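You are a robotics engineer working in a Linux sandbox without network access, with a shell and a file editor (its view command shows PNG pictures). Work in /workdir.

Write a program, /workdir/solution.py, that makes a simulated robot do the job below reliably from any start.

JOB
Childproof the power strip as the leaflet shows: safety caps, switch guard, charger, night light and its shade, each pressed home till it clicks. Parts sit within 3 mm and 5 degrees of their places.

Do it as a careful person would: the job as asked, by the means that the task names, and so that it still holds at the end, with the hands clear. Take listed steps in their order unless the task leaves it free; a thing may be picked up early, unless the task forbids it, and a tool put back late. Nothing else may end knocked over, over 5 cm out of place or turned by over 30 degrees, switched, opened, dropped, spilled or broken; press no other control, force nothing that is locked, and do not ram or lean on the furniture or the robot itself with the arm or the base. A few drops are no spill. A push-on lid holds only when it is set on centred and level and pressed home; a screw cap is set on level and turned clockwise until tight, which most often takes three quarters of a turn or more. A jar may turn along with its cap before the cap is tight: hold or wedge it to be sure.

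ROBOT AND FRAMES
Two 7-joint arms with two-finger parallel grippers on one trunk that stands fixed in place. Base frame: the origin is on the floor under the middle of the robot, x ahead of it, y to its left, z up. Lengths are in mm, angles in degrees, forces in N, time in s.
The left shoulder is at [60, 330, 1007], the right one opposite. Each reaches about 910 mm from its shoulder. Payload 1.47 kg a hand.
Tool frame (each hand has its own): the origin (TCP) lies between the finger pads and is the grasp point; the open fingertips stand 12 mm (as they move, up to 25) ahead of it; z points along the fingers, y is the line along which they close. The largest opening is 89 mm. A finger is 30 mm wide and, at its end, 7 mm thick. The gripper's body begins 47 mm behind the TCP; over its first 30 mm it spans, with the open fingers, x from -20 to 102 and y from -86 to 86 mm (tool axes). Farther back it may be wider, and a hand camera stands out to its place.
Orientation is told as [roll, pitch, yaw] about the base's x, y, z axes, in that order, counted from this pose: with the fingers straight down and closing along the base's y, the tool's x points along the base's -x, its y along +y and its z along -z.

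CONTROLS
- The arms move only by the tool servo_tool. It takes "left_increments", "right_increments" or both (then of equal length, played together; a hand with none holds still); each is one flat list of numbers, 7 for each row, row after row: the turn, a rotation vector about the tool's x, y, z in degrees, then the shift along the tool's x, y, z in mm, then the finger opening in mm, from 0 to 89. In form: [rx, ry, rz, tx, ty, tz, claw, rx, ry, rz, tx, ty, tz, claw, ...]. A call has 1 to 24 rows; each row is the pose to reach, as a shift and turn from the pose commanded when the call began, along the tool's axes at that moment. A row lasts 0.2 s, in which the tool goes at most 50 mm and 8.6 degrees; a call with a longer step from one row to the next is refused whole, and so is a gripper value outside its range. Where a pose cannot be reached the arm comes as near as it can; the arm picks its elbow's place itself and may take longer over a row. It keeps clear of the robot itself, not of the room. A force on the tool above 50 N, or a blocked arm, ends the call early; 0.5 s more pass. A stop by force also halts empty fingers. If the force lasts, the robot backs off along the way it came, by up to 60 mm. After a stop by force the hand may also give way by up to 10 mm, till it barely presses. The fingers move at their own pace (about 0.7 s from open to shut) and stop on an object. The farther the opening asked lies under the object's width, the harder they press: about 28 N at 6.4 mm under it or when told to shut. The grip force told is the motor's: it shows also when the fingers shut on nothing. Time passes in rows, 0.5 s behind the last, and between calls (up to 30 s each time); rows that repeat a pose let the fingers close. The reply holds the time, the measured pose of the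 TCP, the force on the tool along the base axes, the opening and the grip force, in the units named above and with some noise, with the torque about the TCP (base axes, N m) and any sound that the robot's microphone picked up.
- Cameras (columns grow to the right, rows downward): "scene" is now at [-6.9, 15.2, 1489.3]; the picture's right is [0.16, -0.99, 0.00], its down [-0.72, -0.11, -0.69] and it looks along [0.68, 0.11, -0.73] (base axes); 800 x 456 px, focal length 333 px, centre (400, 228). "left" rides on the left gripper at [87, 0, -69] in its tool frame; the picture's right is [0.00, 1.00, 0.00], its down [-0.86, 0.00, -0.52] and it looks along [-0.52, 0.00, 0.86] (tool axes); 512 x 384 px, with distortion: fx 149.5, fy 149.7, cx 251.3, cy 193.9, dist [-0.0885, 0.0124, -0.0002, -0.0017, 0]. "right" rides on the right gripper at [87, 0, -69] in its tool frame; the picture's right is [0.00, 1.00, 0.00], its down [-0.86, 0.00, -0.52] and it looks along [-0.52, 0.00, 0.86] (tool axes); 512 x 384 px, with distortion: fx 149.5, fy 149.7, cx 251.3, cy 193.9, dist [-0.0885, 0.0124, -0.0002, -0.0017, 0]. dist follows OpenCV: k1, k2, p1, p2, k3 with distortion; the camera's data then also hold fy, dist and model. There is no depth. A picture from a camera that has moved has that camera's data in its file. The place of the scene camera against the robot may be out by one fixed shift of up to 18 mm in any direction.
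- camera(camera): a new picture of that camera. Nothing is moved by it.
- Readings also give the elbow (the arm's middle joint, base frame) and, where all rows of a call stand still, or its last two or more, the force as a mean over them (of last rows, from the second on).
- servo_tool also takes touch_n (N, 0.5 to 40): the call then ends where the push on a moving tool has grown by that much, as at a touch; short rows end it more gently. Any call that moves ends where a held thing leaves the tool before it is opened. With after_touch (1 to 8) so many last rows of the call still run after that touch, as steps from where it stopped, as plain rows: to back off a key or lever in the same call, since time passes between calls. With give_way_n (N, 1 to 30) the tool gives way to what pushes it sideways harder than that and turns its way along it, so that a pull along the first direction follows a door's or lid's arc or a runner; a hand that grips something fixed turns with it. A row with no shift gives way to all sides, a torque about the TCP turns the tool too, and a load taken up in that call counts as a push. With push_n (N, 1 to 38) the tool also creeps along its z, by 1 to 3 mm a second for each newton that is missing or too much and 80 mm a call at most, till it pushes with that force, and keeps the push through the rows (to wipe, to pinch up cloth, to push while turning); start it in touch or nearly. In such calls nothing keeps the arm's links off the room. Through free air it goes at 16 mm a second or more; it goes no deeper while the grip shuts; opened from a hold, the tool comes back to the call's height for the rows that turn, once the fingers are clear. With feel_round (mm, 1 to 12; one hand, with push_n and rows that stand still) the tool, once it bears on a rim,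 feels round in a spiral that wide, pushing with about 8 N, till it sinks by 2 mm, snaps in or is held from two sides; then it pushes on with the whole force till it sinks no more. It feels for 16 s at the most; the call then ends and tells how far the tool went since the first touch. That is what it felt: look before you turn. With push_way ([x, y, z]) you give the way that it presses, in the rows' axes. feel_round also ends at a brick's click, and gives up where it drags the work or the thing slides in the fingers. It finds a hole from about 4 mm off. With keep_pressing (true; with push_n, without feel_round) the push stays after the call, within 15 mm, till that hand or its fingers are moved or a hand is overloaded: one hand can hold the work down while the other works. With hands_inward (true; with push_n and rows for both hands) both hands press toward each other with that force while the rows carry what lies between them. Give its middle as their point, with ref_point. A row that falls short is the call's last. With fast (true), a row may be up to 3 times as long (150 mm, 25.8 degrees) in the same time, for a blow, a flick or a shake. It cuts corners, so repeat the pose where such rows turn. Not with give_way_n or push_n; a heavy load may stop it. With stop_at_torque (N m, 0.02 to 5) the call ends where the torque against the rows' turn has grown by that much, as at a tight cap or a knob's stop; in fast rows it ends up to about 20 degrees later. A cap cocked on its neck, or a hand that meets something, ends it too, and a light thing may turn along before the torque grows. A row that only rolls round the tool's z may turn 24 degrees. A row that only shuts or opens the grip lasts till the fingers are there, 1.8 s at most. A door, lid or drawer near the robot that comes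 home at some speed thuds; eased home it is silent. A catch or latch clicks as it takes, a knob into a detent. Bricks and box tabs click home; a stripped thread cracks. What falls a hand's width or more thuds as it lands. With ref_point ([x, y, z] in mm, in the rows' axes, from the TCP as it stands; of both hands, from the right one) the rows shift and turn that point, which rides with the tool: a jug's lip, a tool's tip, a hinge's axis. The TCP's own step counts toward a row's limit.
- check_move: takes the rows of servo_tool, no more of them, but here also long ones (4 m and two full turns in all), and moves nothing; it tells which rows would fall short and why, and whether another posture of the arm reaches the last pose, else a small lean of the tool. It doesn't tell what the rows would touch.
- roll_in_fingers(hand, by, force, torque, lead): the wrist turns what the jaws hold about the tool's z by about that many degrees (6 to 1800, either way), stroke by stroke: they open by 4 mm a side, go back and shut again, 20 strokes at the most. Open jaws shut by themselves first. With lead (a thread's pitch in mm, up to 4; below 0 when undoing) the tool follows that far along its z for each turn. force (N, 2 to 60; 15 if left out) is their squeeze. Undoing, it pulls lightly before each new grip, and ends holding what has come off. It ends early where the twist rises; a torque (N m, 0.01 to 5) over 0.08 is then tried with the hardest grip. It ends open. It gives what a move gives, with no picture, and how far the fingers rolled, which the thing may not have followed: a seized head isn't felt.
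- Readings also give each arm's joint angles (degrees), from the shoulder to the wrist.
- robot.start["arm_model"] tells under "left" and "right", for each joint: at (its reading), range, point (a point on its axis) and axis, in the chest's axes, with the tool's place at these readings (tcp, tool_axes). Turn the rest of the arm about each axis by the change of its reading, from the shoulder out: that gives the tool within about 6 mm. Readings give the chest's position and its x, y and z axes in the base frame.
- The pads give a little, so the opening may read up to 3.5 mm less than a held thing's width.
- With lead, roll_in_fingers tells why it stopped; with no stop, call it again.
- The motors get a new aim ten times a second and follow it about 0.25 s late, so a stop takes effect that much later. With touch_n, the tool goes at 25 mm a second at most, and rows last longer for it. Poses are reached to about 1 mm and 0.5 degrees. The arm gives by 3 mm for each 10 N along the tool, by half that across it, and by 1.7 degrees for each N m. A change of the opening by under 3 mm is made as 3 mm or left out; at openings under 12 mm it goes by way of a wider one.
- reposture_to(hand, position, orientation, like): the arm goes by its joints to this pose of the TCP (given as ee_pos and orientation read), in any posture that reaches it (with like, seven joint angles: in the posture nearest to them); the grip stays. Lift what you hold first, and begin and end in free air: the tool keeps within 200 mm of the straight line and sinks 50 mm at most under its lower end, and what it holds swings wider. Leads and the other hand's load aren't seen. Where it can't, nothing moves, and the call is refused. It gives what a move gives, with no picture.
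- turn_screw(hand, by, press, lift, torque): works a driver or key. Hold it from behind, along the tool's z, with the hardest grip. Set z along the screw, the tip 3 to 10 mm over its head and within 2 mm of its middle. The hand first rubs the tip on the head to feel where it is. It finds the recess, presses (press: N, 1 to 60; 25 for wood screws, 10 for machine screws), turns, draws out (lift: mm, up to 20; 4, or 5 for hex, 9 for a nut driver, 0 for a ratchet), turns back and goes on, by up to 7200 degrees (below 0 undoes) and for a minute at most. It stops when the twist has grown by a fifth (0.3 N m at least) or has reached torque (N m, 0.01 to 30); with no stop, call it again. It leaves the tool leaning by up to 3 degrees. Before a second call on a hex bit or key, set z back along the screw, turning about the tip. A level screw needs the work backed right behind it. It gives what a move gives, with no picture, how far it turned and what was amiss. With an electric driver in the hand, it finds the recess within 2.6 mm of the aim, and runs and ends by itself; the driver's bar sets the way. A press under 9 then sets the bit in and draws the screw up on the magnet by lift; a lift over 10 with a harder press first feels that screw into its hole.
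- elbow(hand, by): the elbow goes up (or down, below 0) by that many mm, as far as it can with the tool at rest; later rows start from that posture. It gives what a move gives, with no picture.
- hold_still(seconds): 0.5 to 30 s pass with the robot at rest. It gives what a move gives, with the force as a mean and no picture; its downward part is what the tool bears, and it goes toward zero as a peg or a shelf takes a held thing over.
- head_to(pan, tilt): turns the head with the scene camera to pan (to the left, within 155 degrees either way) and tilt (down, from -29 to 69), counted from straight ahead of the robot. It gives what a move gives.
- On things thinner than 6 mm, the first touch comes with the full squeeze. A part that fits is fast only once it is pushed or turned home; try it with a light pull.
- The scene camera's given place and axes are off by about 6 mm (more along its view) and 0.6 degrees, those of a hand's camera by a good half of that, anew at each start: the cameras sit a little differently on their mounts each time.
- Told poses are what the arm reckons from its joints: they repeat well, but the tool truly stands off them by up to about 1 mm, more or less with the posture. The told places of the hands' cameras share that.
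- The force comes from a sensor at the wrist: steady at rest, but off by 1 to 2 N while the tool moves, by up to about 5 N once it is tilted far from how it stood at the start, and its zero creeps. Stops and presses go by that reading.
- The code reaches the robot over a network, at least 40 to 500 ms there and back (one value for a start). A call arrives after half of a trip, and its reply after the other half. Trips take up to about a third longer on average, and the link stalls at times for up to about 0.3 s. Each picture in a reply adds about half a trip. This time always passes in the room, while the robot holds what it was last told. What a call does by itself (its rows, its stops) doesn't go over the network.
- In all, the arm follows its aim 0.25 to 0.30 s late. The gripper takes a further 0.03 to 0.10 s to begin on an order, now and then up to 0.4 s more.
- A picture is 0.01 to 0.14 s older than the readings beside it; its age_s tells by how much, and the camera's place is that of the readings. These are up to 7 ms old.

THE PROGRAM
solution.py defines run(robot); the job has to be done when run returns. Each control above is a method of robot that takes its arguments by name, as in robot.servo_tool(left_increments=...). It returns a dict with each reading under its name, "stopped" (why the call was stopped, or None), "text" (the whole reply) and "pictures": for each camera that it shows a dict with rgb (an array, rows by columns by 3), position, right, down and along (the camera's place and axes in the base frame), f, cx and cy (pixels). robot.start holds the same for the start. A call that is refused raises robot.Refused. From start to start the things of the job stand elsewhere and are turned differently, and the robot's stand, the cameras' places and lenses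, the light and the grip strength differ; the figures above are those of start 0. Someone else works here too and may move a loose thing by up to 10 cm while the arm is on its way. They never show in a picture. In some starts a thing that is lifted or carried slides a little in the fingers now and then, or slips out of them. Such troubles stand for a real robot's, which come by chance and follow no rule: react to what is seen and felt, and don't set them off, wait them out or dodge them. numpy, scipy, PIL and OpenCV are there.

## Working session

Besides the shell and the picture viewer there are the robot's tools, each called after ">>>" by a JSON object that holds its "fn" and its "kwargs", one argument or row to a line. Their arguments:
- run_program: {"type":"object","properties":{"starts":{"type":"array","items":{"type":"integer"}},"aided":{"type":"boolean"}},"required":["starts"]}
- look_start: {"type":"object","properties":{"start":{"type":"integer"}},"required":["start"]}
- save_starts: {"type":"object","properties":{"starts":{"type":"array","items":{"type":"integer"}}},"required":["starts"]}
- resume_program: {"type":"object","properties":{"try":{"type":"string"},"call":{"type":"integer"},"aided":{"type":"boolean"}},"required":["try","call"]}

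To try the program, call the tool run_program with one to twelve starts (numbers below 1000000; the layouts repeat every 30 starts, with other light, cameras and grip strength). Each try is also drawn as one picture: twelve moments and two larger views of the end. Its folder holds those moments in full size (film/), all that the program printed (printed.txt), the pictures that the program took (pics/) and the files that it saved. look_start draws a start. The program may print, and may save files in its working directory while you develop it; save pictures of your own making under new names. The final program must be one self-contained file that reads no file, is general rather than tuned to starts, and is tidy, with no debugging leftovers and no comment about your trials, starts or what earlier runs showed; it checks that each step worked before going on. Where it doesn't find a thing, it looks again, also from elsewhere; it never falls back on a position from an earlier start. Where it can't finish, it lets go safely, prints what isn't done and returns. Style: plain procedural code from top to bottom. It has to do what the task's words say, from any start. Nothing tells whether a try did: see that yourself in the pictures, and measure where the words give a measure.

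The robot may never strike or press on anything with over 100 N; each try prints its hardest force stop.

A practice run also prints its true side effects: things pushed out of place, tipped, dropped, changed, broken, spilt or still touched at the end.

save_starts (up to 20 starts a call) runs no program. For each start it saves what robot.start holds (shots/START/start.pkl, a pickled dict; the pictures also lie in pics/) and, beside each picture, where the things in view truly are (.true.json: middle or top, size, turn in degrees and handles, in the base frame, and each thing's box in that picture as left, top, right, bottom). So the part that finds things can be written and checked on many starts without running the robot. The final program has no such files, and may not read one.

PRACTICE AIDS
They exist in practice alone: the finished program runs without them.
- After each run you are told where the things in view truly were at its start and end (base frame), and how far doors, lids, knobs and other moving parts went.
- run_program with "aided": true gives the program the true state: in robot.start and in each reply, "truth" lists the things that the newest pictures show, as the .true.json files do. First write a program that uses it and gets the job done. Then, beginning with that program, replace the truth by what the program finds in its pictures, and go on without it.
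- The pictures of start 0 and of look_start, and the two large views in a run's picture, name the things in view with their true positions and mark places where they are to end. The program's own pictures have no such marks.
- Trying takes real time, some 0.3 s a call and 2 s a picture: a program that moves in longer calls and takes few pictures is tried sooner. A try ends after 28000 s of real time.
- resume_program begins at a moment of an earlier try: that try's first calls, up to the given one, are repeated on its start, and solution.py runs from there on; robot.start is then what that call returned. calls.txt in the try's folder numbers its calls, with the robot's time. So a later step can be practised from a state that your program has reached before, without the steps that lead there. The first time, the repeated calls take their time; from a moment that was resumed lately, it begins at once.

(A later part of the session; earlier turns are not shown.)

```bash
cd /workdir; cat dev/src/50_plan.py dev/src/55_look.py
```

```text
# ---------------------------------------------------------------- planning
# A place is a pose that a part has or may be given. A grasp is the tool's pose
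# in the part's frame: the pads lie on two of its sides, pitched by some angle.

@functools.cache
def grasp_sets(kind):
    """The grasps of a part, in sets of one orientation."""
    (w, d, h), sets = PARTS[kind]["size"], []
    for spin, pitch in itertools.product(range(0, 360, 30 if kind == "shade" else 90), range(-90, 91, 15)):
        width, length = (w, d) if spin % 180 else (d, w)
        flat = 7 if kind == "shade" else length / 2 - 4
        face = np.array(list(itertools.product(np.arange(-flat, flat + 0.1), [0], np.arange(1, h - 0.9, 0.5))))
        found = []
        for x, low in itertools.product(range(-20, 21, 4), [-6, -2, 2, 4] + list(range(7, h - 4, 4))):
            tip = shift(x, 0, low + 15 * abs(np.sin(np.radians(pitch)))) @ turn(y=pitch) @ DOWN
            on_pad = carry(inv(tip), face)
            covered = (abs(on_pad[:, 0]) < 15) & (on_pad[:, 2] < 0) & (on_pad[:, 2] > -35)
            if covered.sum() > 70:
                askew = abs(face[covered, 0].mean()) + 0.5 * abs(on_pad[covered, 0].mean())
                found.append((300 / covered.sum() + askew / (2 if kind == "shade" else 8),
                              turn(z=spin) @ tip @ shift(z=-tip_reach(width))))
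        costs, poses = zip(*sorted(found, key=lambda entry: entry[0]))
        sets.append(dict(pitch=abs(pitch), width=width, costs=np.array(costs), poses=np.array(poses)))
    return sets


def place_at(pose, heights, drop=0, steepest=90, **more):
    """A part may be let go up to drop above the place, from a grasp pitched by steepest at the most."""
    return dict(pose=pose, heights=heights, drop=drop, steepest=steepest, costs={}, **more)


def surroundings(part):
    """The relief without a part: as it is, and with its things a little and well widened."""
    heights = relief([other for other in W["parts"] if other is not part])
    return heights, widened(heights, 2), widened(heights, 6)


def jaw_points(width, gap):
    """The gripper round a part, opened by a gap, its fingertips as far out as when they shut."""
    return gripper_points(width + gap) + [0, 0, tip_reach(width) - tip_reach(width + gap)]


def hold_costs(place, hand, grasps):
    """How hard it is for a hand to hold a part at a place, for each grasp of a set; inf where it can't."""
    tools = place["pose"] @ grasps["poses"]
    lean, out = 180 - tilt(tools[0]), outward(hand, tools[0, :3, 3])
    if lean > 72 or abs(tools[0, 2, 1]) > 0.4 or grasps["pitch"] > place["steepest"]:
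        return np.inf
    for spare in (35, 15, 5, -5, -15):
        strain = posture(hand, shift(*(spare * out)) @ raised(tools[0], 25))[0]
        if strain < np.inf:
            break
    else:
        return np.inf
    _, tight, loose = place["heights"]
    lack = np.maximum(1.4 - clearance(tight, tools, jaw_points(grasps["width"], 7)), 0)
    crowded = clearance(loose, tools, jaw_points(grasps["width"], 12)) + lack < 1
    costs = 0.15 * strain + (lean / 45) ** 2 + (35 - spare) / 40 + 0.4 * lack + crowded
    costs += (grasps["pitch"] / place["steepest"]) ** 2 * (2 if "goal" in place else 0.5)
    beyond = (tools[:, :3, 3] - tools[0, :3, 3]) @ out + 5 > spare
    return np.where(beyond | (lack > place["drop"]), np.inf, costs)


def transfer(kind, start, target):
    """The best way for one hand to take a part from one place to another."""
    best = dict(cost=np.inf)
    for (index, grasps), hand in itertools.product(enumerate(grasp_sets(kind)), HANDS):
        costs = grasps["costs"]
        for place in (start, target):
            if costs.min() >= best["cost"]:
                break
            if (hand, index) not in place["costs"]:
                place["costs"][hand, index] = hold_costs(place, hand, grasps)
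            costs = costs + place["costs"][hand, index]
        if costs.min() < best["cost"]:
            best = dict(cost=costs.min(), hand=hand, grasp=grasps["poses"][costs.argmin()], width=grasps["width"],
                        start=start, target=target)
    return best


def transfers(kind, start, targets):
    ways = [transfer(kind, start, target) for target in targets]
    return sorted((way for way in ways if way["cost"] < np.inf), key=lambda way: way["cost"])


def stands(heights):
    """Places for an upright part over the boards' free holes."""
    places = []
    for index, board in enumerate(W["boards"]):
        for x, y in HOLES:
            if height_at(heights[0], patch_of_table(carry(board, (x, y, 0)), 24, 4, 0)).max() < board[2, 3] + 1:
                places += [place_at(board @ shift(x, y) @ turn(z=yaw), heights, drop=5, board=index)
                           for yaw in range(0, 360, 30)]
    return places


def plan(part, goals):
    """The next transfer on a part's easiest way to one of its goals on the strip, or None."""
    kind, heights = part["kind"], surroundings(part)
    start = place_at(part["pose"], heights)
    seats = [(goal, goal @ turn(z=yaw)) for goal in goals for yaw in range(0, 360, max(PARTS[kind]["symmetry"], 30))]
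    ends = [place_at(W["strip"] @ seat, heights, steepest=35, goal=goal, seat=seat) for goal, seat in seats]
    ways = transfers(kind, start, ends)[:1] if part["sure"] else []
    if not ways or ways[0]["cost"] > 6:
        onward = ((way, transfers(kind, way["target"], ends)) for way in transfers(kind, start, stands(heights)))
        ways += itertools.islice((dict(way, cost=0.6 * (way["cost"] + rest[0]["cost"]) + 2) for way, rest in onward if rest), 6)
    return min((way for way in ways if way["cost"] < 10), key=lambda way: way["cost"], default=None)


@functools.cache
def surface(kind):
    """Points all over a part's outside."""
    points = []
    for _, corners, normal in PARTS[kind]["shape"]:
        if normal is None:
            a, b, c = corners[ConvexHull(corners).simplices].transpose(1, 0, 2)
            points += [a + (b - a) * i / 12 + (c - a) * j / 12 for i in range(13) for j in range(13 - i)]
    points = np.vstack(points)
    return points[np.unique((points / 1.5).round(), axis=0, return_index=True)[1]]


def pinches(part, heights):
    """Rough grips on a part that no pad can lie flat on, the firmest first: (cost, tool pose, width)."""
    cloud, centre, found = carry(part["pose"], surface(part["kind"])), middle(part["kind"], part["pose"]), []
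    level_axis = part["pose"][:3, abs(part["pose"][2, :2]).argmin()]
    for yaw in np.degrees(np.arctan2(level_axis[1], level_axis[0])) + np.arange(0, 360, 15):
        ahead, closing = turn(z=yaw)[:3, :2].T
        across = (cloud - centre) @ closing
        width = round(np.ptp(across))
        for pitch, x in itertools.product(range(-60, 61, 15), range(-18, 19, 6)):
            spot = centre + closing * (across.max() + across.min()) / 2 + ahead * x
            T = shift(*spot) @ turn(z=yaw) @ turn(y=pitch) @ DOWN @ shift(z=10 - tip_reach(width))
            T = raised(T, max(1.2 - clearance(heights[1], T, jaw_points(width, 9)), 0))
            x, y, z = carry(inv(T), cloud).T
            between = np.c_[x, y, z][(abs(x) < 15) & (z < tip_reach(width)) & (z > -12)]
            if len(between) > 10 and np.ptp(between[:, 1]) > width - 4:
                ends = [between[s * between[:, 1] > (s * between[:, 1]).max() - 0.8] for s in (1, -1)]
                skew = norm((ends[0].mean(0) - ends[1].mean(0))[::2]) / width
                pad = min(len(end) for end in ends)
                found.append((6 * skew + (width - np.ptp(between[:, 1])) + 3 / pad ** 0.5 + (pitch / 50) ** 2, T, width))
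    return sorted(found, key=lambda entry: entry[0])


def free_spots(hand, heights):
    """Two spots on the bare table within easy reach."""
    room = 2 * cv2.distanceTransform(np.uint8((heights < W["table"] + 1) & (W["top"] > 0)), cv2.DIST_L2, 3)
    points = table_points(2, W["table"])
    merit = np.minimum(room, 70) - abs(norm((points - SHOULDER[hand])[..., :2], axis=2) - 500) / 8
    first = points.reshape(-1, 3)[merit.argmax()]
    merit[norm(points - first, axis=2) < 80] = -np.inf
    return first, points.reshape(-1, 3)[merit.argmax()]


def bed(part, hand, grasp, width, heights):
    """Where to lay a held part down so that it lies free, its top up or towards the shoulder: (cost, pose)."""
    kind, best = part["kind"], (np.inf, None)
    closing = (part["pose"] @ grasp)[:3, 1]
    rolls = (0, -45, 45, -90, 90) if tilt(part["pose"]) > 110 else (0,)
    for spot, roll, yaw in itertools.product(free_spots(hand, heights[0]), rolls, range(0, 360, 30)):
        T = turn(z=yaw) @ turn(*(roll * closing)) @ part["pose"]
        T = shift(*(spot - middle(kind, T))[:2], spot[2] - lowest(kind, T)) @ T
        lack, lean = max(1.5 - clearance(heights[2], T @ grasp, jaw_points(width, 12)), 0), 180 - tilt(T @ grasp)
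        cost = 3 * T[:3, 2] @ outward(hand, spot) + abs(tilt(T) - 90) / 8 * (len(rolls) > 1) + lack / 3 + (lean / 45) ** 2
        if cost < best[0] and lack < 8 and lean < 65:
            cost += 0.15 * posture(hand, raised(T @ grasp, 25))[0]
            best = min(best, (cost, raised(T, lack)), key=lambda entry: entry[0])
    return best


def plan_shunt(part, passed):
    """A transfer that takes a part out of an awkward spot, passing over so many ways of gripping it; or None."""
    heights, tried = surroundings(part), []
    for (cost, T, width), hand in itertools.product(pinches(part, heights), HANDS):
        spare = shift(*(5 * outward(hand, T[:3, 3])))
        if all(abs(T[:3, 1] @ axis) < 0.99 for axis in tried) and posture(hand, spare @ raised(T, 20))[0] < np.inf:
            grasp = inv(part["pose"]) @ T
            pose = bed(part, hand, grasp, width, heights)[1]
            if pose is not None and len(tried) < passed:
                tried.append(T[:3, 1])
            elif pose is not None:
                return dict(cost=cost, hand=hand, grasp=grasp, width=width, start=place_at(part["pose"], heights),
                            target=place_at(pose, heights, rough=True))
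    return None

# ----------------------------------------------------------------- looking

COUNTS = dict(guard=1, shade=1, light=1, charger=1, cap=4)


def take_view(hand):
    picture = W["robot"].camera(camera=hand)["pictures"][hand]
    return make_view(hand, picture, tool_pose(hand), float(reading(hand, "grip_width")))


def update_relief():
    W["ground"] = relief()
    W["bulk"] = widened(W["ground"], 50)
    for part in W["parts"]:
        if part["seat"] is not None:
            part["pose"] = W["strip"] @ part["seat"]


def aimed(hand, point, lean, spin, across, up):
    """A turn of the tool, and the line of sight on which its camera then has a point."""
    out = outward(hand, point)
    T = turn(z=np.degrees(np.arctan2(out[1], out[0]))) @ turn(y=-lean) @ turn(z=spin) @ DOWN
    return T, (T @ turn(y=up - 31) @ turn(x=across))[:3, 2]


def look(point, earlier=(), part=None, nearest_range=110):
    """A close view of a point, from a side that the earlier views lack. None if there is no way to it."""
    heights, hiding, options = widened(relief(W["parts"]), 8), surroundings(part)[0], []
    lines = [(point - eye(view)[:3, 3]) / norm(point - eye(view)[:3, 3]) for view in earlier]
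    for hand, *angles in itertools.product(HANDS, (0, 20, 45), range(60, 301, 60), (-25, 0, 25), (15, 35)):
        T, sight = aimed(hand, point, *angles)
        ranges = nearest_range + np.arange(0, 121, 15)
        tools = np.array([shift(*(point - r * sight - carry(T, CAMERA))) @ T for r in ranges])
        clear = np.flatnonzero(clearance(heights, tools, gripper_points(89)) > 20)
        if len(clear):
            path = point - np.outer(np.arange(6, 120, 4), sight)
            cost = ranges[clear[0]] / 60 + abs(np.degrees(np.arccos(-sight[2])) - 28) / 20
            cost += 3 * (height_at(hiding, path) > path[:, 2]).any() + sum(ramp(sight @ line, 0.6, 1) * 3 for line in lines)
            cost += norm(tools[clear[0], :3, 3] - W["aim"][hand][:3, 3]) / 500
            options.append((cost + 0.2 * posture(hand, tools[clear[0]])[0], hand, tools[clear[0]]))
    for cost, hand, T in sorted(options, key=lambda option: option[0])[:4]:
        if cost < np.inf:
            grip(hand, 89)
            if travel(hand, T):
                return take_view(hand)
    return None


def sweep(spots, height):
    """Wide views from over spots (x, y, lean) on each hand's side of the table."""
    views = []
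    for hand in HANDS:
        grip(hand, 89)
        for x, y, lean in spots:
            T = turn(y=-lean) @ turn(z=180) @ DOWN
            T[:3, 3] = np.array([x, y * np.sign(SHOULDER[hand][1]), height]) - carry(T, CAMERA)
            if posture(hand, T)[0] < np.inf and travel(hand, T):
                views.append(take_view(hand))
    return views


def view_strip():
    """Views of the strip by each hand, with the camera on several sides of it."""
    views, point = [], carry(W["strip"], (26, 0, 0))
    for hand in HANDS:
        for lean, spin in ((20, 180), (10, 90), (0, 10), (10, 270)):
            T, sight = aimed(hand, point, lean, spin, 0, 14)
            T[:3, 3] = point - 185 * sight - carry(T, CAMERA)
            if posture(hand, T)[0] < np.inf and travel(hand, T):
                views.append(take_view(hand))
    return views


def map_table(views):
    W["boards"] = find_boards(views)
    W["others"] = find_bin(views) + find_leaflet(views)
    W["top"] = find_top(views)
    update_relief()


def list_parts(views):
    """Add the parts that these views show to those that are known."""
    for kind, count in COUNTS.items():
        missing = count - sum(part["kind"] == kind for part in W["parts"])
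        if missing > 0:
            W["parts"] += find_parts(views, kind, missing)


def survey():
    """Find the strip, calibrate the cameras on it and map the table. False if there is no strip."""
    views = []
    for spots in SWEEPS:
        views += sweep(spots, 1000)
        for hand in HANDS:
            white = np.median([wood_colour(view) for view in views if view["name"] == hand], 0) / [1.21, 1, 0.66]
            W["white"][hand] = white / white[1]
        score, strip = find_strip(views)
        if score > 0.35:
            break
    else:
        return False
    W["strip"] = strip
    map_table(views)
    close = view_strip()
    calibrate(close + [view for view in views if norm(eye(view)[:3, 3] - strip[:3, 3]) < 300])
    views += close
    for hand in HANDS:
        balance(hand, [view for view in views if view["name"] == hand])
    for view in views:
        view.pop("maps", None)
    map_table(views[:len(views) - len(close)])
    list_parts(views)
    return True


SWEEPS = [[(590, 440, 20), (730, 420, 32), (730, 130, 32), (590, 130, 20)],
          [(480, 560, 10), (660, 600, 20), (800, 300, 35), (660, 280, 20), (480, 270, 10), (500, 40, 15)],
          [(560, 520, 15), (790, 500, 35), (640, 360, 20), (790, 180, 35), (640, 40, 20), (470, 170, 10)]]


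def search():
    """Look over the whole table again, each time from other places."""
    W["searches"] += 1
    list_parts(sweep(SWEEPS[W["searches"] % len(SWEEPS)], 965))


def forget(part):
    W["parts"] = [other for other in W["parts"] if other is not part]


def inspect(part):
    """Find a part's pose from close by, following it if it has been moved. False if it isn't to be seen."""
    kind, views = part["kind"], []
    for _ in range(7):
        point = middle(kind, part["pose"])
        view = look(point, views, part)
        if view is None:
            break
        views.append(view)
        focused = [focus(view, point) for view in views]
        pose, quality, lead = recognise(focused, kind, guesses(focused, kind, point))
        if quality < 0.3 or likeness(focused[-1:], kind, pose)[1] < 0.1:
            forget(part)
            found = find_parts([view], kind, 1, norm((table_points(4, 0) - point)[..., :2], axis=2) < 150)
            if not found:
                return False
            part.update(found[0])
            W["parts"].append(part)
            views = [view] if norm(middle(kind, part["pose"]) - point) < 30 else []
            continue
        part.update(pose=pose, quality=quality, sure=lead > 60, views=focused)
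        if len(views) >= (2 if part["sure"] else 4):
            return True
    forget(part)
    return False
```

```bash
cd /workdir; cat dev/src/60_actions.py dev/src/70_run.py dev/dbg.py dev/ev.py dev/tv.py
```

```text
# ---------------------------------------------------------------- handling

def held_pose(hand):
    return tool_pose(hand) @ inv(W["held"]["grasp"])


def holding(hand):
    return abs(reading(hand, "grip_width") - W["held"]["width"]) < W["held"]["play"]


def let_go(hand, pose=None):
    """Open the fingers a little and rise clear. The part is taken to stay at the pose, if one is given."""
    part = W["held"]["part"]
    part["pose"] = held_pose(hand) if pose is None else pose
    W["held"] = None
    W["parts"].append(part)
    grip(hand, min(max(reading(hand, "grip_width"), 20) + 8, 89))
    glide(hand, raised(W["aim"][hand], 55))


def pick(part, way):
    """Take a part up. False if it has moved or isn't held."""
    hand, kind, width, rough = way["hand"], part["kind"], way["width"], "rough" in way["target"]
    tool, heights = part["pose"] @ way["grasp"], way["start"]["heights"]
    gap = next((g for g in (16, 12) if clearance(heights[1], tool, jaw_points(width, g)) > 0.5), 9 if rough else 7)
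    above = carry(part["pose"], surface(kind))[:, 2].max() - carry(tool, jaw_points(width, gap))[:, 2].min()
    if not travel(hand, raised(tool, above + 25)):
        return False
    grip(hand, min(width + gap, 89))
    view = focus(take_view(hand), middle(kind, part["pose"]))
    if likeness([view], kind, part["pose"])[1] < 0.1:
        return False
    part["pose"] = fit(part["views"] + [view], PARTS[kind]["shape"], part["pose"], (2, 2, 0, 0, 0, 2), reaches=(2, 2))[0]
    tool = part["pose"] @ way["grasp"]
    glide(hand, raised(tool, above + 4))
    if lower(hand, tool, step=5) > 3:
        glide(hand, raised(tool, above + 25))
        return False
    grip(hand, 0)
    off = inv(tool) @ tool_pose(hand)
    forget(part)
    W["held"] = dict(part=part, kind=kind, width=width, play=width - 12 if rough else 3.5,
                     grasp=way["grasp"] @ shift(off[0, 3], 0, off[2, 3]) @ turn(y=rotvec(off)[1]))
    if holding(hand):
        glide(hand, raised(W["aim"][hand], 60))
    if not holding(hand):
        let_go(hand, part["pose"])
    return W["held"] is not None


def check_hold(hand, view):
    """Correct the grasp if the part has slid in the fingers."""
    shape, believed = PARTS[W["held"]["kind"]]["shape"], held_pose(hand)
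    pose, share = fit([view], shape, believed, (3, 0, 3, 0, 5, 0), axes=tool_pose(hand))
    return pose, share


def in_view(hand, view):
    """What stands on the table or is held, as things that may hide others, far ones first."""
    parts = W["parts"] + ([dict(W["held"], pose=held_pose(hand))] if W["held"] else [])
    things = [(PARTS[part["kind"]]["shape"], part["pose"]) for part in parts]
    things = [thing for thing in things if norm(thing[1][:3, 3] - eye(view)[:3, 3]) < 350]
    return sorted(things, key=lambda thing: -norm(thing[1][:3, 3] - eye(view)[:3, 3]))


def relocate_strip(hand, view):
    W["strip"], share = fit([view], STRIP, W["strip"], (5, 5, 0, 0, 0, 3), reaches=(4, 2, 2), in_front=in_view(hand, view))
    update_relief()
    return share


def carry_over(hand, pose, height):
    """Bring the held part over a pose. If it is lost on the way, open the hand and return False."""
    if travel(hand, raised(pose @ W["held"]["grasp"], height)) and holding(hand):
        return True
    if not holding(hand):
        let_go(hand)
    return False


def put_down(hand, target):
    """Stand the held part in a board's hole, or lay it on the table."""
    pose, held = target["pose"], W["held"]
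    if not carry_over(hand, pose, 50):
        return
    if "board" in target:
        view, board = take_view(hand), W["boards"][target["board"]]
        check_hold(hand, view)
        seen = fit([view], BOARD, board, (4, 4, 0, 0, 0, 1), reaches=(4, 2, 2), in_front=in_view(hand, view))[0]
        pose = seen @ inv(board) @ pose
    tool = pose @ held["grasp"]
    tool = raised(tool, max(1.4 - clearance(target["heights"][1], tool, jaw_points(held["width"], 7)), 0))
    glide(hand, raised(tool, 26))
    if lower(hand, tool, force=3) > 8 and "board" in target:
        feel_in(hand, 5, 10)
    let_go(hand, pose)


def press_on_top(hand, part):
    """Press a part that sits in its place home with the fingertips."""
    kind, T = part["kind"], W["aim"][hand].copy()
    opening, top = dict(cap=(0, 11), guard=(0, 18), charger=(0, 42), light=(13, 32), shade=(0, 33))[kind]
    grip(hand, opening)
    corner = -15 * np.sign(T[2, 0]) if abs(T[2, 0]) > 0.1 else 0
    T[:3, 3] += carry(part["pose"], (0, 0, top)) - carry(T, (corner, 0, tip_reach(opening)))
    glide(hand, raised(T, 35))
    zero = reading(hand, "force")
    lower(hand, raised(T, -2))
    height = press(hand, zero, 45, T[2, 3] - 4) - T[2, 3]
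    glide(hand, raised(T, 50))
    return height


def install(hand, target):
    """Push the held part into its place on the strip. True if it clicked home."""
    part, kind, clicks = W["held"]["part"], W["held"]["kind"], W["clicks"]
    lead = dict(guard=10, shade=15).get(kind, 20)
    if not carry_over(hand, W["strip"] @ target["seat"], lead + 25):
        return False
    for twist in (0, 3, -3):
        view = take_view(hand)
        relocate_strip(hand, view)
        check_hold(hand, view)
        home = W["strip"] @ target["seat"] @ turn(z=twist) @ W["held"]["grasp"]
        glide(hand, raised(home, lead + 5))
        zero = reading(hand, "force")
        above = lower(hand, raised(home, -1))
        if PARTS[kind]["pins"]:
            feel_in(hand, 4, 30)
        else:
            press(hand, zero, 20, home[2, 3] - 1)
        above = tool_pose(hand)[2, 3] - home[2, 3]
        if W["clicks"] > clicks or above < 0.5 * lead or not holding(hand):
            break
        glide(hand, raised(W["aim"][hand], lead + 25 - above))
    else:
        return False
    let_go(hand, W["strip"] @ target["seat"])
    if W["clicks"] == clicks:
        press_on_top(hand, part)
    if W["clicks"] > clicks:
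        part["seat"] = target["seat"]
    return W["clicks"] > clicks

# ----------------------------------------------------------------- the job
# The leaflet's steps, with each part's place in the strip's frame.

STEPS = [("cap", [shift(-30, -34), shift(26, -34), shift(82, -34), shift(26, 34)]),
         ("guard", [shift(*SWITCH)]),
         ("charger", [shift(82, 34)]),
         ("light", [shift(-30, 34)]),
         ("shade", [shift(-30, 34, 24)])]


def advance(kind, goals):
    """Bring a loose part one step nearer to a goal. Returns the goal if it is home there."""
    loose = [part for part in W["parts"] if part["kind"] == kind and part["seat"] is None]
    if not loose:
        return search()
    part = max(loose, key=lambda part: part["pose"][2, 2] - part.get("rounds", 0) / 2 + 2 * (part is W["last"]))
    part["rounds"], W["last"] = part.get("rounds", 0) + 1, part
    if not inspect(part):
        return None
    way = plan(part, goals) or plan_shunt(part, 0)
    if way is None or not pick(part, way):
        return None
    hand, target = way["hand"], way["target"]
    if "goal" not in target:
        put_down(hand, target)
    elif install(hand, target):
        return target["goal"]
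    if W["held"]:
        put_down(hand, way["start"])
    return None


def run(robot):
    W.clear()
    W.update(robot=robot, readings=dict(robot.start), clicks=0, searches=0, held=None, last=None,
             table=740.0, strip=None, boards=[], others=[], parts=[], white={},
             mount={hand: np.eye(4) for hand in HANDS})
    W["aim"] = {hand: tool_pose(hand) for hand in HANDS}
    W["opening"] = {hand: 89.0 for hand in HANDS}
    update_relief()
    if not survey():
        print("Not done: the power strip was not found.")
        return
    for kind, goals in STEPS:
        for _ in range(3 + 4 * len(goals)):
            done = advance(kind, goals)
            goals = [goal for goal in goals if goal is not done]
            if not goals:
                break
        else:
            print(f"Not done: {len(goals)} {kind}")
    for hand in HANDS:
        park(hand)

# ======================= development logging =======================
import pickle, time, traceback
np.set_printoptions(precision=1,suppress=True,linewidth=200)
LOG=open('log.txt','w',buffering=1);D=dict(depth=0,n=0,pics=0,truth=[],events=[])
CZ=dict(cap=-4.5,light=9.5,charger=11,guard=9,shade=16.5)
def L(*a): print('%6.1f'%W.get('readings',{}).get('t',0),'c%d'%D['n'],' '*D['depth']+' '.join(str(x) for x in a),file=LOG)
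def yawof(T): return np.degrees(np.arctan2(T[1,0],T[0,0]))
def pd(kind,T):
    c=carry(T,(0,0,CZ[kind]));s=f'{kind}@{c} y{yawof(T):.0f} t{tilt(T):.0f}'
    tt=[t for t in D['truth'] if t['name'].endswith(kind)]
    if tt:
        t=min(tt,key=lambda t:norm(c-t['centre']));per=PARTS[kind]['symmetry']
        s+=f" ERR{c-t['centre']} dy{(yawof(T)-t['yaw']+per/2)%per-per/2:.0f} dt{tilt(T)-t['tilt']:.0f}"
    return s
def sd():
    T=W['strip'];s=f'strip {T[:3,3]} y{yawof(T):.1f}'
    for t in D['truth']:
        if t['name']=='power strip': s+=f" true {t['centre'][:2]} {t['yaw']}"
    return s
class Proxy:
    def __init__(s,r): s.r=r;s.start=r.start;s.Refused=r.Refused
    def __getattr__(s,name):
        def call(**kw):
            D['n']+=1
            try: r=getattr(s.r,name)(**kw)
            except s.Refused as e: L('REFUSED',name,e);raise
            if name=='camera': D['truth']=r.get('truth',[]);D['pics']+=1;return r
            h=kw.get('hand') or ('left' if 'left_increments' in kw else 'right')
            o={k:v for k,v in kw.items() if k in('touch_n','push_n','feel_round','give_way_n')};F=np.array(r[h+'_force'])
            if o or r['stopped'] or r.get('heard') or norm(F)>4:
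                L('.',name[:5],h[0],o,r[h+'_ee_pos'],r[h+'_orientation'],'F',F,'w',r[h+'_grip_width'],r.get('heard') or '',(r['stopped'] or '').replace('stopped in row','').split('; the comm')[0][:110],[v for k,v in r.items() if 'since' in k] or '')
            return r
        return call
def wrap(name,before=None,after=None):
    f=globals()[name]
    def g(*a,**k):
        if before: L(name,before(*a,**k))
        D['depth']+=bool(before)
        try: r=f(*a,**k)
        finally: D['depth']-=bool(before)
        if after:
            s=after(r,*a,**k)
            if s is not None: L('>'+name,s)
        return r
    globals()[name]=g
def wd(w):
    if w is None: return 'NONE'
    t=w['target'];lean=lambda p:round(180-tilt(p['pose']@w['grasp']))
    return f"{'GOAL' if 'goal' in t else 'STAND' if 'board' in t else 'BED'} {w['hand']} cost {w['cost']:.1f} lean {lean(w['start'])}>{lean(t)} w{w['width']} to {t['pose'][:3,3]}"
def slim(v): return {k:(x.astype(np.uint8) if k=='rgb' else x) for k,x in v.items() if k in('name','told','tool','rgb','focal','centre','dist','clear')}
def state(): return {k:W.get(k) for k in('table','strip','boards','others','white','mount','top')}|dict(parts=[{k:p.get(k) for k in('kind','pose','seat')} for p in W['parts']],held=W['held'] and {k:W['held'][k] for k in('kind','grasp','width')})
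def keep(r,hand):
    D['events'].append(pickle.dumps(dict(view=slim(r),n=D['n'],where=[f.name for f in traceback.extract_stack() if f.name!='g'][-5:-1],truth=D['truth'],state=state())))
wrap('take_view',after=keep)
wrap('survey',lambda:'',lambda r:sd()+' boards %d others %d'%(len(W['boards']),len(W['others'])))
wrap('calibrate',after=lambda r,v:(round(r,2),len(v)))
wrap('find_strip',after=lambda r,v:round(r[0],2))
wrap('find_parts',after=lambda r,v,k,*a:[k]+['%.2f '%p['quality']+pd(k,p['pose']).split(' ERR')[0] for p in r])
wrap('search',lambda:'')
wrap('inspect',lambda p:p['kind'],lambda r,p:f"{r} {pd(p['kind'],p['pose'])} q{p['quality']:.2f} sure {p.get('sure')} views {len(p.get('views',[]))}")
wrap('plan',after=lambda r,*a:wd(r));wrap('plan_shunt',after=lambda r,*a:wd(r))
wrap('pick',lambda p,w:'',lambda r,p,w:f"{r} {pd(p['kind'],p['pose'])} w {reading(w['hand'],'grip_width')}")
wrap('travel',after=lambda r,h,T:None if r else f'FAILED {h} {T[:3,3]} at {tool_pose(h)[:3,3]}')
wrap('swing',after=lambda r,h,T:None if r else f'no way {h} {T[:3,3]}')
wrap('relocate_strip',after=lambda r,*a:f'{r:.2f} '+sd())
wrap('check_hold',after=lambda r,h,v:f"believed {pd(W['held']['kind'],held_pose(h))} || fit {r[1]:.2f} {pd(W['held']['kind'],r[0])}")
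wrap('lower',after=lambda r,*a,**k:round(r,1))
wrap('put_down',lambda *a:'');wrap('install',lambda h,t:t['seat'][:3,3],lambda r,*a:r);wrap('press_on_top',lambda *a:'',lambda r,*a:round(r,1))
_run=run
def run(robot):
    t0=time.process_time()
    try: _run(Proxy(robot))
    except Exception: L(traceback.format_exc());raise
    finally:
        pickle.dump(D['events'],open('views.pkl','wb'));print('calls',D['n'],'pics',D['pics'],'cpu',round(time.process_time()-t0),'fitted',sum(p['seat'] is not None for p in W['parts']))
from tv import *
import glob
def events(run):
    d=glob.glob(f'/workdir/runs/{run}*')[0];return [pickle.loads(e) for e in pickle.load(open(d+'/views.pkl','rb'))]
def restore(e):
    W.clear();W.update(e['state']);W['parts']=[dict(p) for p in W['parts']];update_relief()
    v=dict(e['view']);v['rgb']=v['rgb'].astype(np.float32);return v
def pick_ev(E,a,b): return [e for e in E if a<=e['n']<=b]
def big(v,c,half=50,k=3):
    x,y=project(v,np.array(c,float)).astype(int);x=np.clip(x,half,511-half);y=np.clip(y,half,383-half)
    return cv2.resize(v['rgb'][y-half:y+half,x-half:x+half].astype(np.uint8),None,fx=k,fy=k,interpolation=cv2.INTER_CUBIC)
import sys,glob,pickle,time;sys.path.insert(0,'/workdir/dev')
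from sol import *
import sol
np.set_printoptions(precision=2,suppress=True,linewidth=200)
def toolpose(st,h): 
    T=np.eye(4);T[:3,:3]=Rotation.from_euler('xyz',st[h+'_orientation'],degrees=True).as_matrix();T=T@DOWN;T[:3,3]=st[h+'_ee_pos'];return T
def load(s):
    D=pickle.load(open(f'/workdir/runs/008_start{s}/data.pkl','rb'))
    W.clear();W.update(table=740.,mount={k:np.eye(4) for k in('scene','left','right')},white={})
    V=[]
    for l in D['L']:
        h=l['cam'];v=make_view(h,l['pic']) if h=='scene' else make_view(h,l['pic'],toolpose(l['state'],h),l['state'][h+'_grip_width'])
        v['tag']=l['tag'];V.append(v)
    for h in W['mount']:
        c=np.median([wood_colour(v) for v in V if v['name']==h and v['tag'] in('scene','survey')],0)/[1.21,1,.66];W['white'][h]=c/c[1]
    return V,D['T']
def labels(v):
    m=colours(v);im=np.zeros(v['rgb'].shape)
    for k,c in dict(white=(255,255,255),black=(90,0,140),teal=(0,200,200),orange=(255,120,0),yellow=(255,255,0),wood=(60,45,25)).items(): im+=m[k][...,None]*c
    return (im.clip(0,255)*(.5+.5*v['clear'][...,None])).astype(np.uint8)
STARTS=[0,1,3,7,13,16,19,21,24,28]
if __name__=='__main__':
    R=[]
    for s in(1,13,24,28):
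        V,T=load(s);print(W['white']);S=[v for v in V if v['tag']=='survey']
        R.append(np.hstack([S[3]['rgb'][:260].astype(np.uint8),labels(S[3])[:260],labels(S[6])[:260]]))
    cv2.imwrite('pics/a.png',np.vstack(R)[:,:,::-1])
def prep(s):
    V,T=load(s)
    S=[v for v in V if v['tag'] in('scene','survey')]
    sc,W['strip']=find_strip(S)
    near=[v for v in V if v['tag']=='cal' or v['tag']=='survey' and norm(v['told'][:3,3]-W['strip'][:3,3])<300]
    calibrate(near)
    for h in W['mount']: balance(h,[v for v in V if v['name']==h and v['tag'] in('scene','survey','cal')])
    for v in V: v.pop('maps',None)
    return V,T
def full(s):
    import os
    V,T=prep(s);f=f'/tmp/lay{s}.pkl'
    if not os.path.exists(f):
        S=[v for v in V if v['tag']=='survey'];pickle.dump((find_boards(S),find_bin(S)+find_leaflet(S)),open(f,'wb'))
    W['boards'],W['others']=pickle.load(open(f,'rb'));W['ground']=relief();W['top']=find_top([v for v in V if v['tag']=='survey']);W['parts']=[]
    return V,T
CZ=dict(cap=-4.5,light=9.5,charger=11,guard=9,shade=16.5)
def overlay(v,kind,T,half=40,k=2):
    x,y=project(v,middle(kind,T)).astype(int);x=np.clip(x,half,511-half);y=np.clip(y,half,383-half)
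    im=v['rgb']*(.6+.4*v['clear'][...,None])/W['white'][v['name']];im=im[y-half:y+half,x-half:x+half];im=(im*200/np.percentile(im,97)).clip(0,255).astype(np.uint8)
    im=cv2.resize(im,None,fx=k,fy=k,interpolation=cv2.INTER_CUBIC)
    for d in paint(v,[(PARTS[kind]['shape'],T)],(0,0),(512,384))[1][1:]:
        cv2.polylines(im,[(((d[3]-[x-half,y-half]+.5)*k-.5)*16).astype(np.int32)],True,(255,0,255) if d[4] else (255,0,0),1,cv2.LINE_AA,4)
    return im
def sheet(R,n,f='/workdir/pics/a.png'):
    R=list(R)
    while len(R)%n:R.append(R[0]*0)
    cv2.imwrite(f,np.vstack([np.hstack(R[i:i+n]) for i in range(0,len(R),n)])[:,:,::-1])
```

```bash
cd /workdir; ls runs/013_start2; grep -v '^ *[0-9.]* c[0-9]* *\. ' runs/013_start2/log.txt | cut -c1-230 | head -150
```

```text
calls.txt
film
film.png
log.txt
pics
printed.txt
solution.py
views.pkl
   0.0 c0 survey 
  23.9 c18  >find_strip 0.69
  61.8 c36  >calibrate (np.float64(1.0), 12)
  61.8 c36  >find_parts ['guard', '1.36 guard@[ 707.  -248.   774.6] y98 t0']
  61.8 c36  >find_parts ['shade', '1.40 shade@[683.8 291.6 783.1] y-2 t0']
  61.8 c36  >find_parts ['light', '1.18 light@[649.1 388.7 775.1] y83 t0']
  61.8 c36  >find_parts ['charger', '0.66 charger@[ 673.1 -150.7  776.5] y-88 t0']
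  61.8 c36  >find_parts ['cap', '1.27 cap@[569.6 303.2 761.8] y-0 t0', '1.26 cap@[ 592.4 -235.2  761.3] y178 t0', '1.24 cap@[514.9 213.9 752.2] y-157 t57', '0.77 cap@[ 468.7 -111.7  751.9] y-8 t57']
  61.8 c36 >survey strip [620.2  13.5 786.2] y177.6 true [620.0, 14.0] 178.0 boards 2 others 2
  61.8 c36 inspect cap
  82.6 c41 >inspect True cap@[569.1 302.8 761.5] y-0 t0 ERR[ 0.1 -0.2  0.5] dy-0 dt0 q0.81 sure True views 2
  82.6 c41 >plan GOAL left cost 1.6 lean 0>0 w34 to [539.7  50.9 786.2]
  82.6 c41 pick 
  91.6 c46  >lower -0.0
  94.2 c48 >pick True cap@[569.1 302.9 761.5] y-1 t0 ERR[ 0.1 -0.1  0.5] dy-1 dt0 w 34.0
  94.2 c48 install [ 82. -34.   0.]
  98.0 c50  >relocate_strip 1.00 strip [619.9  13.2 786.2] y177.6 true [620.0, 14.0] 178.0
  98.0 c50  >check_hold believed cap@[539.5  50.7 826.3] y178 t0 ERR[-0.5  0.7  0.3] dy-0 dt0 || fit 0.55 cap@[539.4  49.4 826.4] y178 t1 ERR[-0.6 -0.6  0.4] dy-0 dt1
 101.4 c52  >lower 13.8
 108.4 c55 >install True
 108.4 c55 inspect cap
 115.9 c60 >inspect True cap@[ 592.1 -235.8  761.4] y178 t0 ERR[ 0.1 -0.8  0.4] dy0 dt0 q0.88 sure True views 2
 115.9 c60 >plan GOAL right cost 1.7 lean 0>0 w34 to [592.5 -19.6 786.2]
 115.9 c60 pick 
 124.2 c65  >lower -0.4
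 127.2 c67 >pick True cap@[ 592.2 -235.8  761.4] y178 t0 ERR[ 0.2 -0.8  0.4] dy0 dt0 w 34.0
 127.2 c67 install [26. 34.  0.]
 129.4 c69  >relocate_strip 0.99 strip [620.2  13.3 786.2] y177.6 true [620.0, 14.0] 178.0
 129.4 c69  >check_hold believed cap@[592.2 -20.6 826.9] y178 t0 ERR[ 0.2 -0.6  1.9] dy-0 dt-1 || fit 0.63 cap@[592.2 -20.  825.9] y178 t1 ERR[0.2 0.  0.9] dy-0 dt-0
 133.2 c71  >lower 20.4
 138.9 c74  press_on_top 
 144.8 c77   >lower 6.1
 154.3 c87  >press_on_top -0.3
 154.3 c87 >install True
 154.3 c87 inspect cap
 161.9 c93 >inspect True cap@[ 468.7 -112.5  752.3] y-9 t57 ERR[-0.3 -0.5  0.3] dy-1 dt0 q0.89 sure True views 2
 161.9 c93 >plan GOAL right cost 3.8 lean 57>0 w36 to [595.6  48.4 786.2]
 161.9 c93 pick 
 172.9 c100  >lower 0.1
 175.2 c102 >pick True cap@[ 468.7 -112.5  752.3] y-9 t57 ERR[-0.3 -0.5  0.3] dy-1 dt0 w 35.9
 175.2 c102 install [ 26. -34.   0.]
 180.8 c105  >relocate_strip 0.89 strip [620.3  13.5 786.2] y177.6 true [620.0, 14.0] 178.0
 180.8 c105  >check_hold believed cap@[595.8  48.  826.8] y178 t0 ERR[-0.2 -0.  -0.2] dy-0 dt-1 || fit 0.49 cap@[596.4  48.  827.2] y178 t0 ERR[ 0.4 -0.   0.2] dy-0 dt-1
 184.2 c107  >lower 13.8
 191.0 c110 >install True
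 191.0 c110 inspect cap
 202.1 c117 >inspect True cap@[514.4 213.5 751.8] y-156 t57 ERR[ 0.4 -0.5 -0.2] dy-0 dt0 q0.88 sure True views 2
 202.1 c117 >plan GOAL left cost 3.6 lean 57>0 w36 to [651.7  46.2 786.2]
 202.1 c117 pick 
 213.0 c124  >lower 0.3
 215.3 c126 >pick True cap@[514.4 213.6 751.8] y-156 t57 ERR[ 0.4 -0.4 -0.2] dy-0 dt0 w 35.9
 215.3 c126 install [-30. -34.   0.]
 216.6 c128  REFUSED reposture_to it found no way there; nothing moved
 216.6 c128  >swing no way left [652.1  46.1 857.7]
 216.6 c129  REFUSED reposture_to it found no way there; nothing moved
 216.6 c129  >swing no way left [ 330.  520. 1000.]
 218.3 c131  REFUSED reposture_to it found no way there; nothing moved
 218.3 c131  >swing no way left [ 330.  520. 1000.]
 218.3 c132  REFUSED reposture_to it found no way there; nothing moved
 218.3 c132  >swing no way left [652.1  46.1 857.7]
 218.3 c132  >travel FAILED left [652.1  46.1 857.7] at [ 401.5  229.8 1038.3]
 218.3 c132 >install False
 218.3 c132 put_down 
 224.4 c135  >lower -0.2
 226.7 c137 inspect cap
 236.3 c144 >inspect True cap@[515.3 212.6 751.7] y-156 t57 ERR[ 0.3 -0.4 -0.3] dy-0 dt0 q0.86 sure True views 2
 236.3 c144 >plan GOAL left cost 3.6 lean 57>0 w36 to [651.7  46.2 786.2]
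 236.3 c144 pick 
 247.2 c151  >lower -0.1
 249.6 c153 >pick True cap@[515.3 212.7 751.7] y-156 t57 ERR[ 0.3 -0.3 -0.3] dy-0 dt0 w 35.9
 249.6 c153 install [-30. -34.   0.]
 251.0 c155  REFUSED reposture_to it found no way there; nothing moved
 251.0 c155  >swing no way left [651.6  46.2 857.4]
 251.0 c156  REFUSED reposture_to it found no way there; nothing moved
 251.0 c156  >swing no way left [ 330.  520. 1000.]
 252.7 c158  REFUSED reposture_to it found no way there; nothing moved
 252.7 c158  >swing no way left [ 330.  520. 1000.]
 252.7 c159  REFUSED reposture_to it found no way there; nothing moved
 252.7 c159  >swing no way left [651.6  46.2 857.4]
 252.7 c159  >travel FAILED left [651.6  46.2 857.4] at [ 401.8  228.3 1038.7]
 252.7 c159 >install False
 252.7 c159 put_down 
 258.9 c162  >lower 1.2
 261.1 c164 inspect cap
 270.6 c171 >inspect True cap@[515.9 211.5 751.8] y-157 t57 ERR[-0.1 -0.5 -0.2] dy-1 dt0 q0.82 sure True views 2
 270.6 c171 >plan GOAL left cost 3.6 lean 57>0 w36 to [651.7  46.2 786.2]
 270.6 c171 pick 
 281.4 c178  >lower -0.2
 283.6 c180 >pick True cap@[515.9 211.6 751.8] y-157 t57 ERR[-0.1 -0.4 -0.2] dy-1 dt0 w 35.9
 283.6 c180 install [-30. -34.   0.]
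 285.0 c182  REFUSED reposture_to it found no way there; nothing moved
 285.0 c182  >swing no way left [651.6  46.2 857.6]
 285.0 c183  REFUSED reposture_to it found no way there; nothing moved
 285.0 c183  >swing no way left [ 330.  520. 1000.]
 286.8 c185  REFUSED reposture_to it found no way there; nothing moved
 286.8 c185  >swing no way left [ 330.  520. 1000.]
 286.8 c186  REFUSED reposture_to it found no way there; nothing moved
 286.8 c186  >swing no way left [651.6  46.2 857.6]
 286.8 c186  >travel FAILED left [651.6  46.2 857.6] at [ 402.7  228.2 1038.2]
 286.8 c186 >install False
 286.8 c186 put_down 
 293.2 c189  >lower 2.4
 295.5 c191 inspect cap
 305.0 c198 >inspect True cap@[515.1 209.9 751.9] y-157 t57 ERR[ 0.1 -0.1 -0.1] dy-1 dt0 q0.85 sure True views 2
 305.0 c198 >plan GOAL left cost 3.6 lean 57>0 w36 to [651.7  46.2 786.2]
 305.0 c198 pick 
 315.7 c205  >lower 0.5
 318.2 c207 >pick True cap@[515.1 210.  751.9] y-157 t57 ERR[ 0.1 -0.  -0.1] dy-1 dt0 w 35.9
 318.2 c207 install [-30. -34.   0.]
 319.6 c209  REFUSED reposture_to it found no way there; nothing moved
 319.6 c209  >swing no way left [652.1  46.1 858. ]
 319.6 c210  REFUSED reposture_to it found no way there; nothing moved
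 319.6 c210  >swing no way left [ 330.  520. 1000.]
 321.3 c212  REFUSED reposture_to it found no way there; nothing moved
 321.3 c212  >swing no way left [ 330.  520. 1000.]
 321.3 c213  REFUSED reposture_to it found no way there; nothing moved
 321.3 c213  >swing no way left [652.1  46.1 858. ]
 321.3 c213  >travel FAILED left [652.1  46.1 858. ] at [ 401.8  226.5 1038.7]
 321.3 c213 >install False
 321.3 c213 put_down 
 327.5 c216  >lower 0.5
 329.9 c218 inspect cap
 338.2 c224 >inspect True cap@[515.2 209.  751.7] y-156 t57 ERR[ 0.2 -1.  -0.3] dy-0 dt0 q0.85 sure True views 2
 338.2 c224 >plan GOAL left cost 3.6 lean 57>0 w36 to [651.7  46.2 786.2]
 338.2 c224 pick 
 348.8 c231  >lower 0.3
 351.7 c233 >pick True cap@[515.3 209.1 751.7] y-156 t57 ERR[ 0.3 -0.9 -0.3] dy-0 dt0 w 35.9
 351.7 c233 install [-30. -34.   0.]
 353.0 c235  REFUSED reposture_to it found no way there; nothing moved
 353.0 c235  >swing no way left [651.6  46.2 858.1]
 353.0 c236  REFUSED reposture_to it found no way there; nothing moved
 353.0 c236  >swing no way left [ 330.  520. 1000.]
 354.7 c238  REFUSED reposture_to it found no way there; nothing moved
 354.7 c238  >swing no way left [ 330.  520. 1000.]
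 354.7 c239  REFUSED reposture_to it found no way there; nothing moved
 354.7 c239  >swing no way left [651.6  46.2 858.1]
 354.7 c239  >travel FAILED left [651.6  46.2 858.1] at [ 402.4  226.5 1038.2]
 354.7 c239 >install False
 354.7 c239 put_down 
 361.1 c242  >lower 2.8
 363.4 c244 inspect cap
 372.8 c251 >inspect True cap@[514.9 207.9 752.3] y-64 t60 ERR[-0.1 -0.1  0.3] dy92 dt3 q0.55 sure True views 2
 372.8 c251 >plan GOAL left cost 3.8 lean 60>0 w34 to [651.7  46.2 786.2]
 372.8 c251 pick 
 383.7 c258  >lower -0.1
 386.7 c260 >pick True cap@[515.  207.6 752.3] y-64 t60 ERR[ 0.  -0.4  0.3] dy92 dt3 w 35.9
 386.7 c260 install [-30. -34.   0.]
 388.1 c262  REFUSED reposture_to it found no way there; nothing moved
 388.1 c262  >swing no way left [651.7  46.2 858.2]
 388.1 c263  REFUSED reposture_to it found no way there; nothing moved
```

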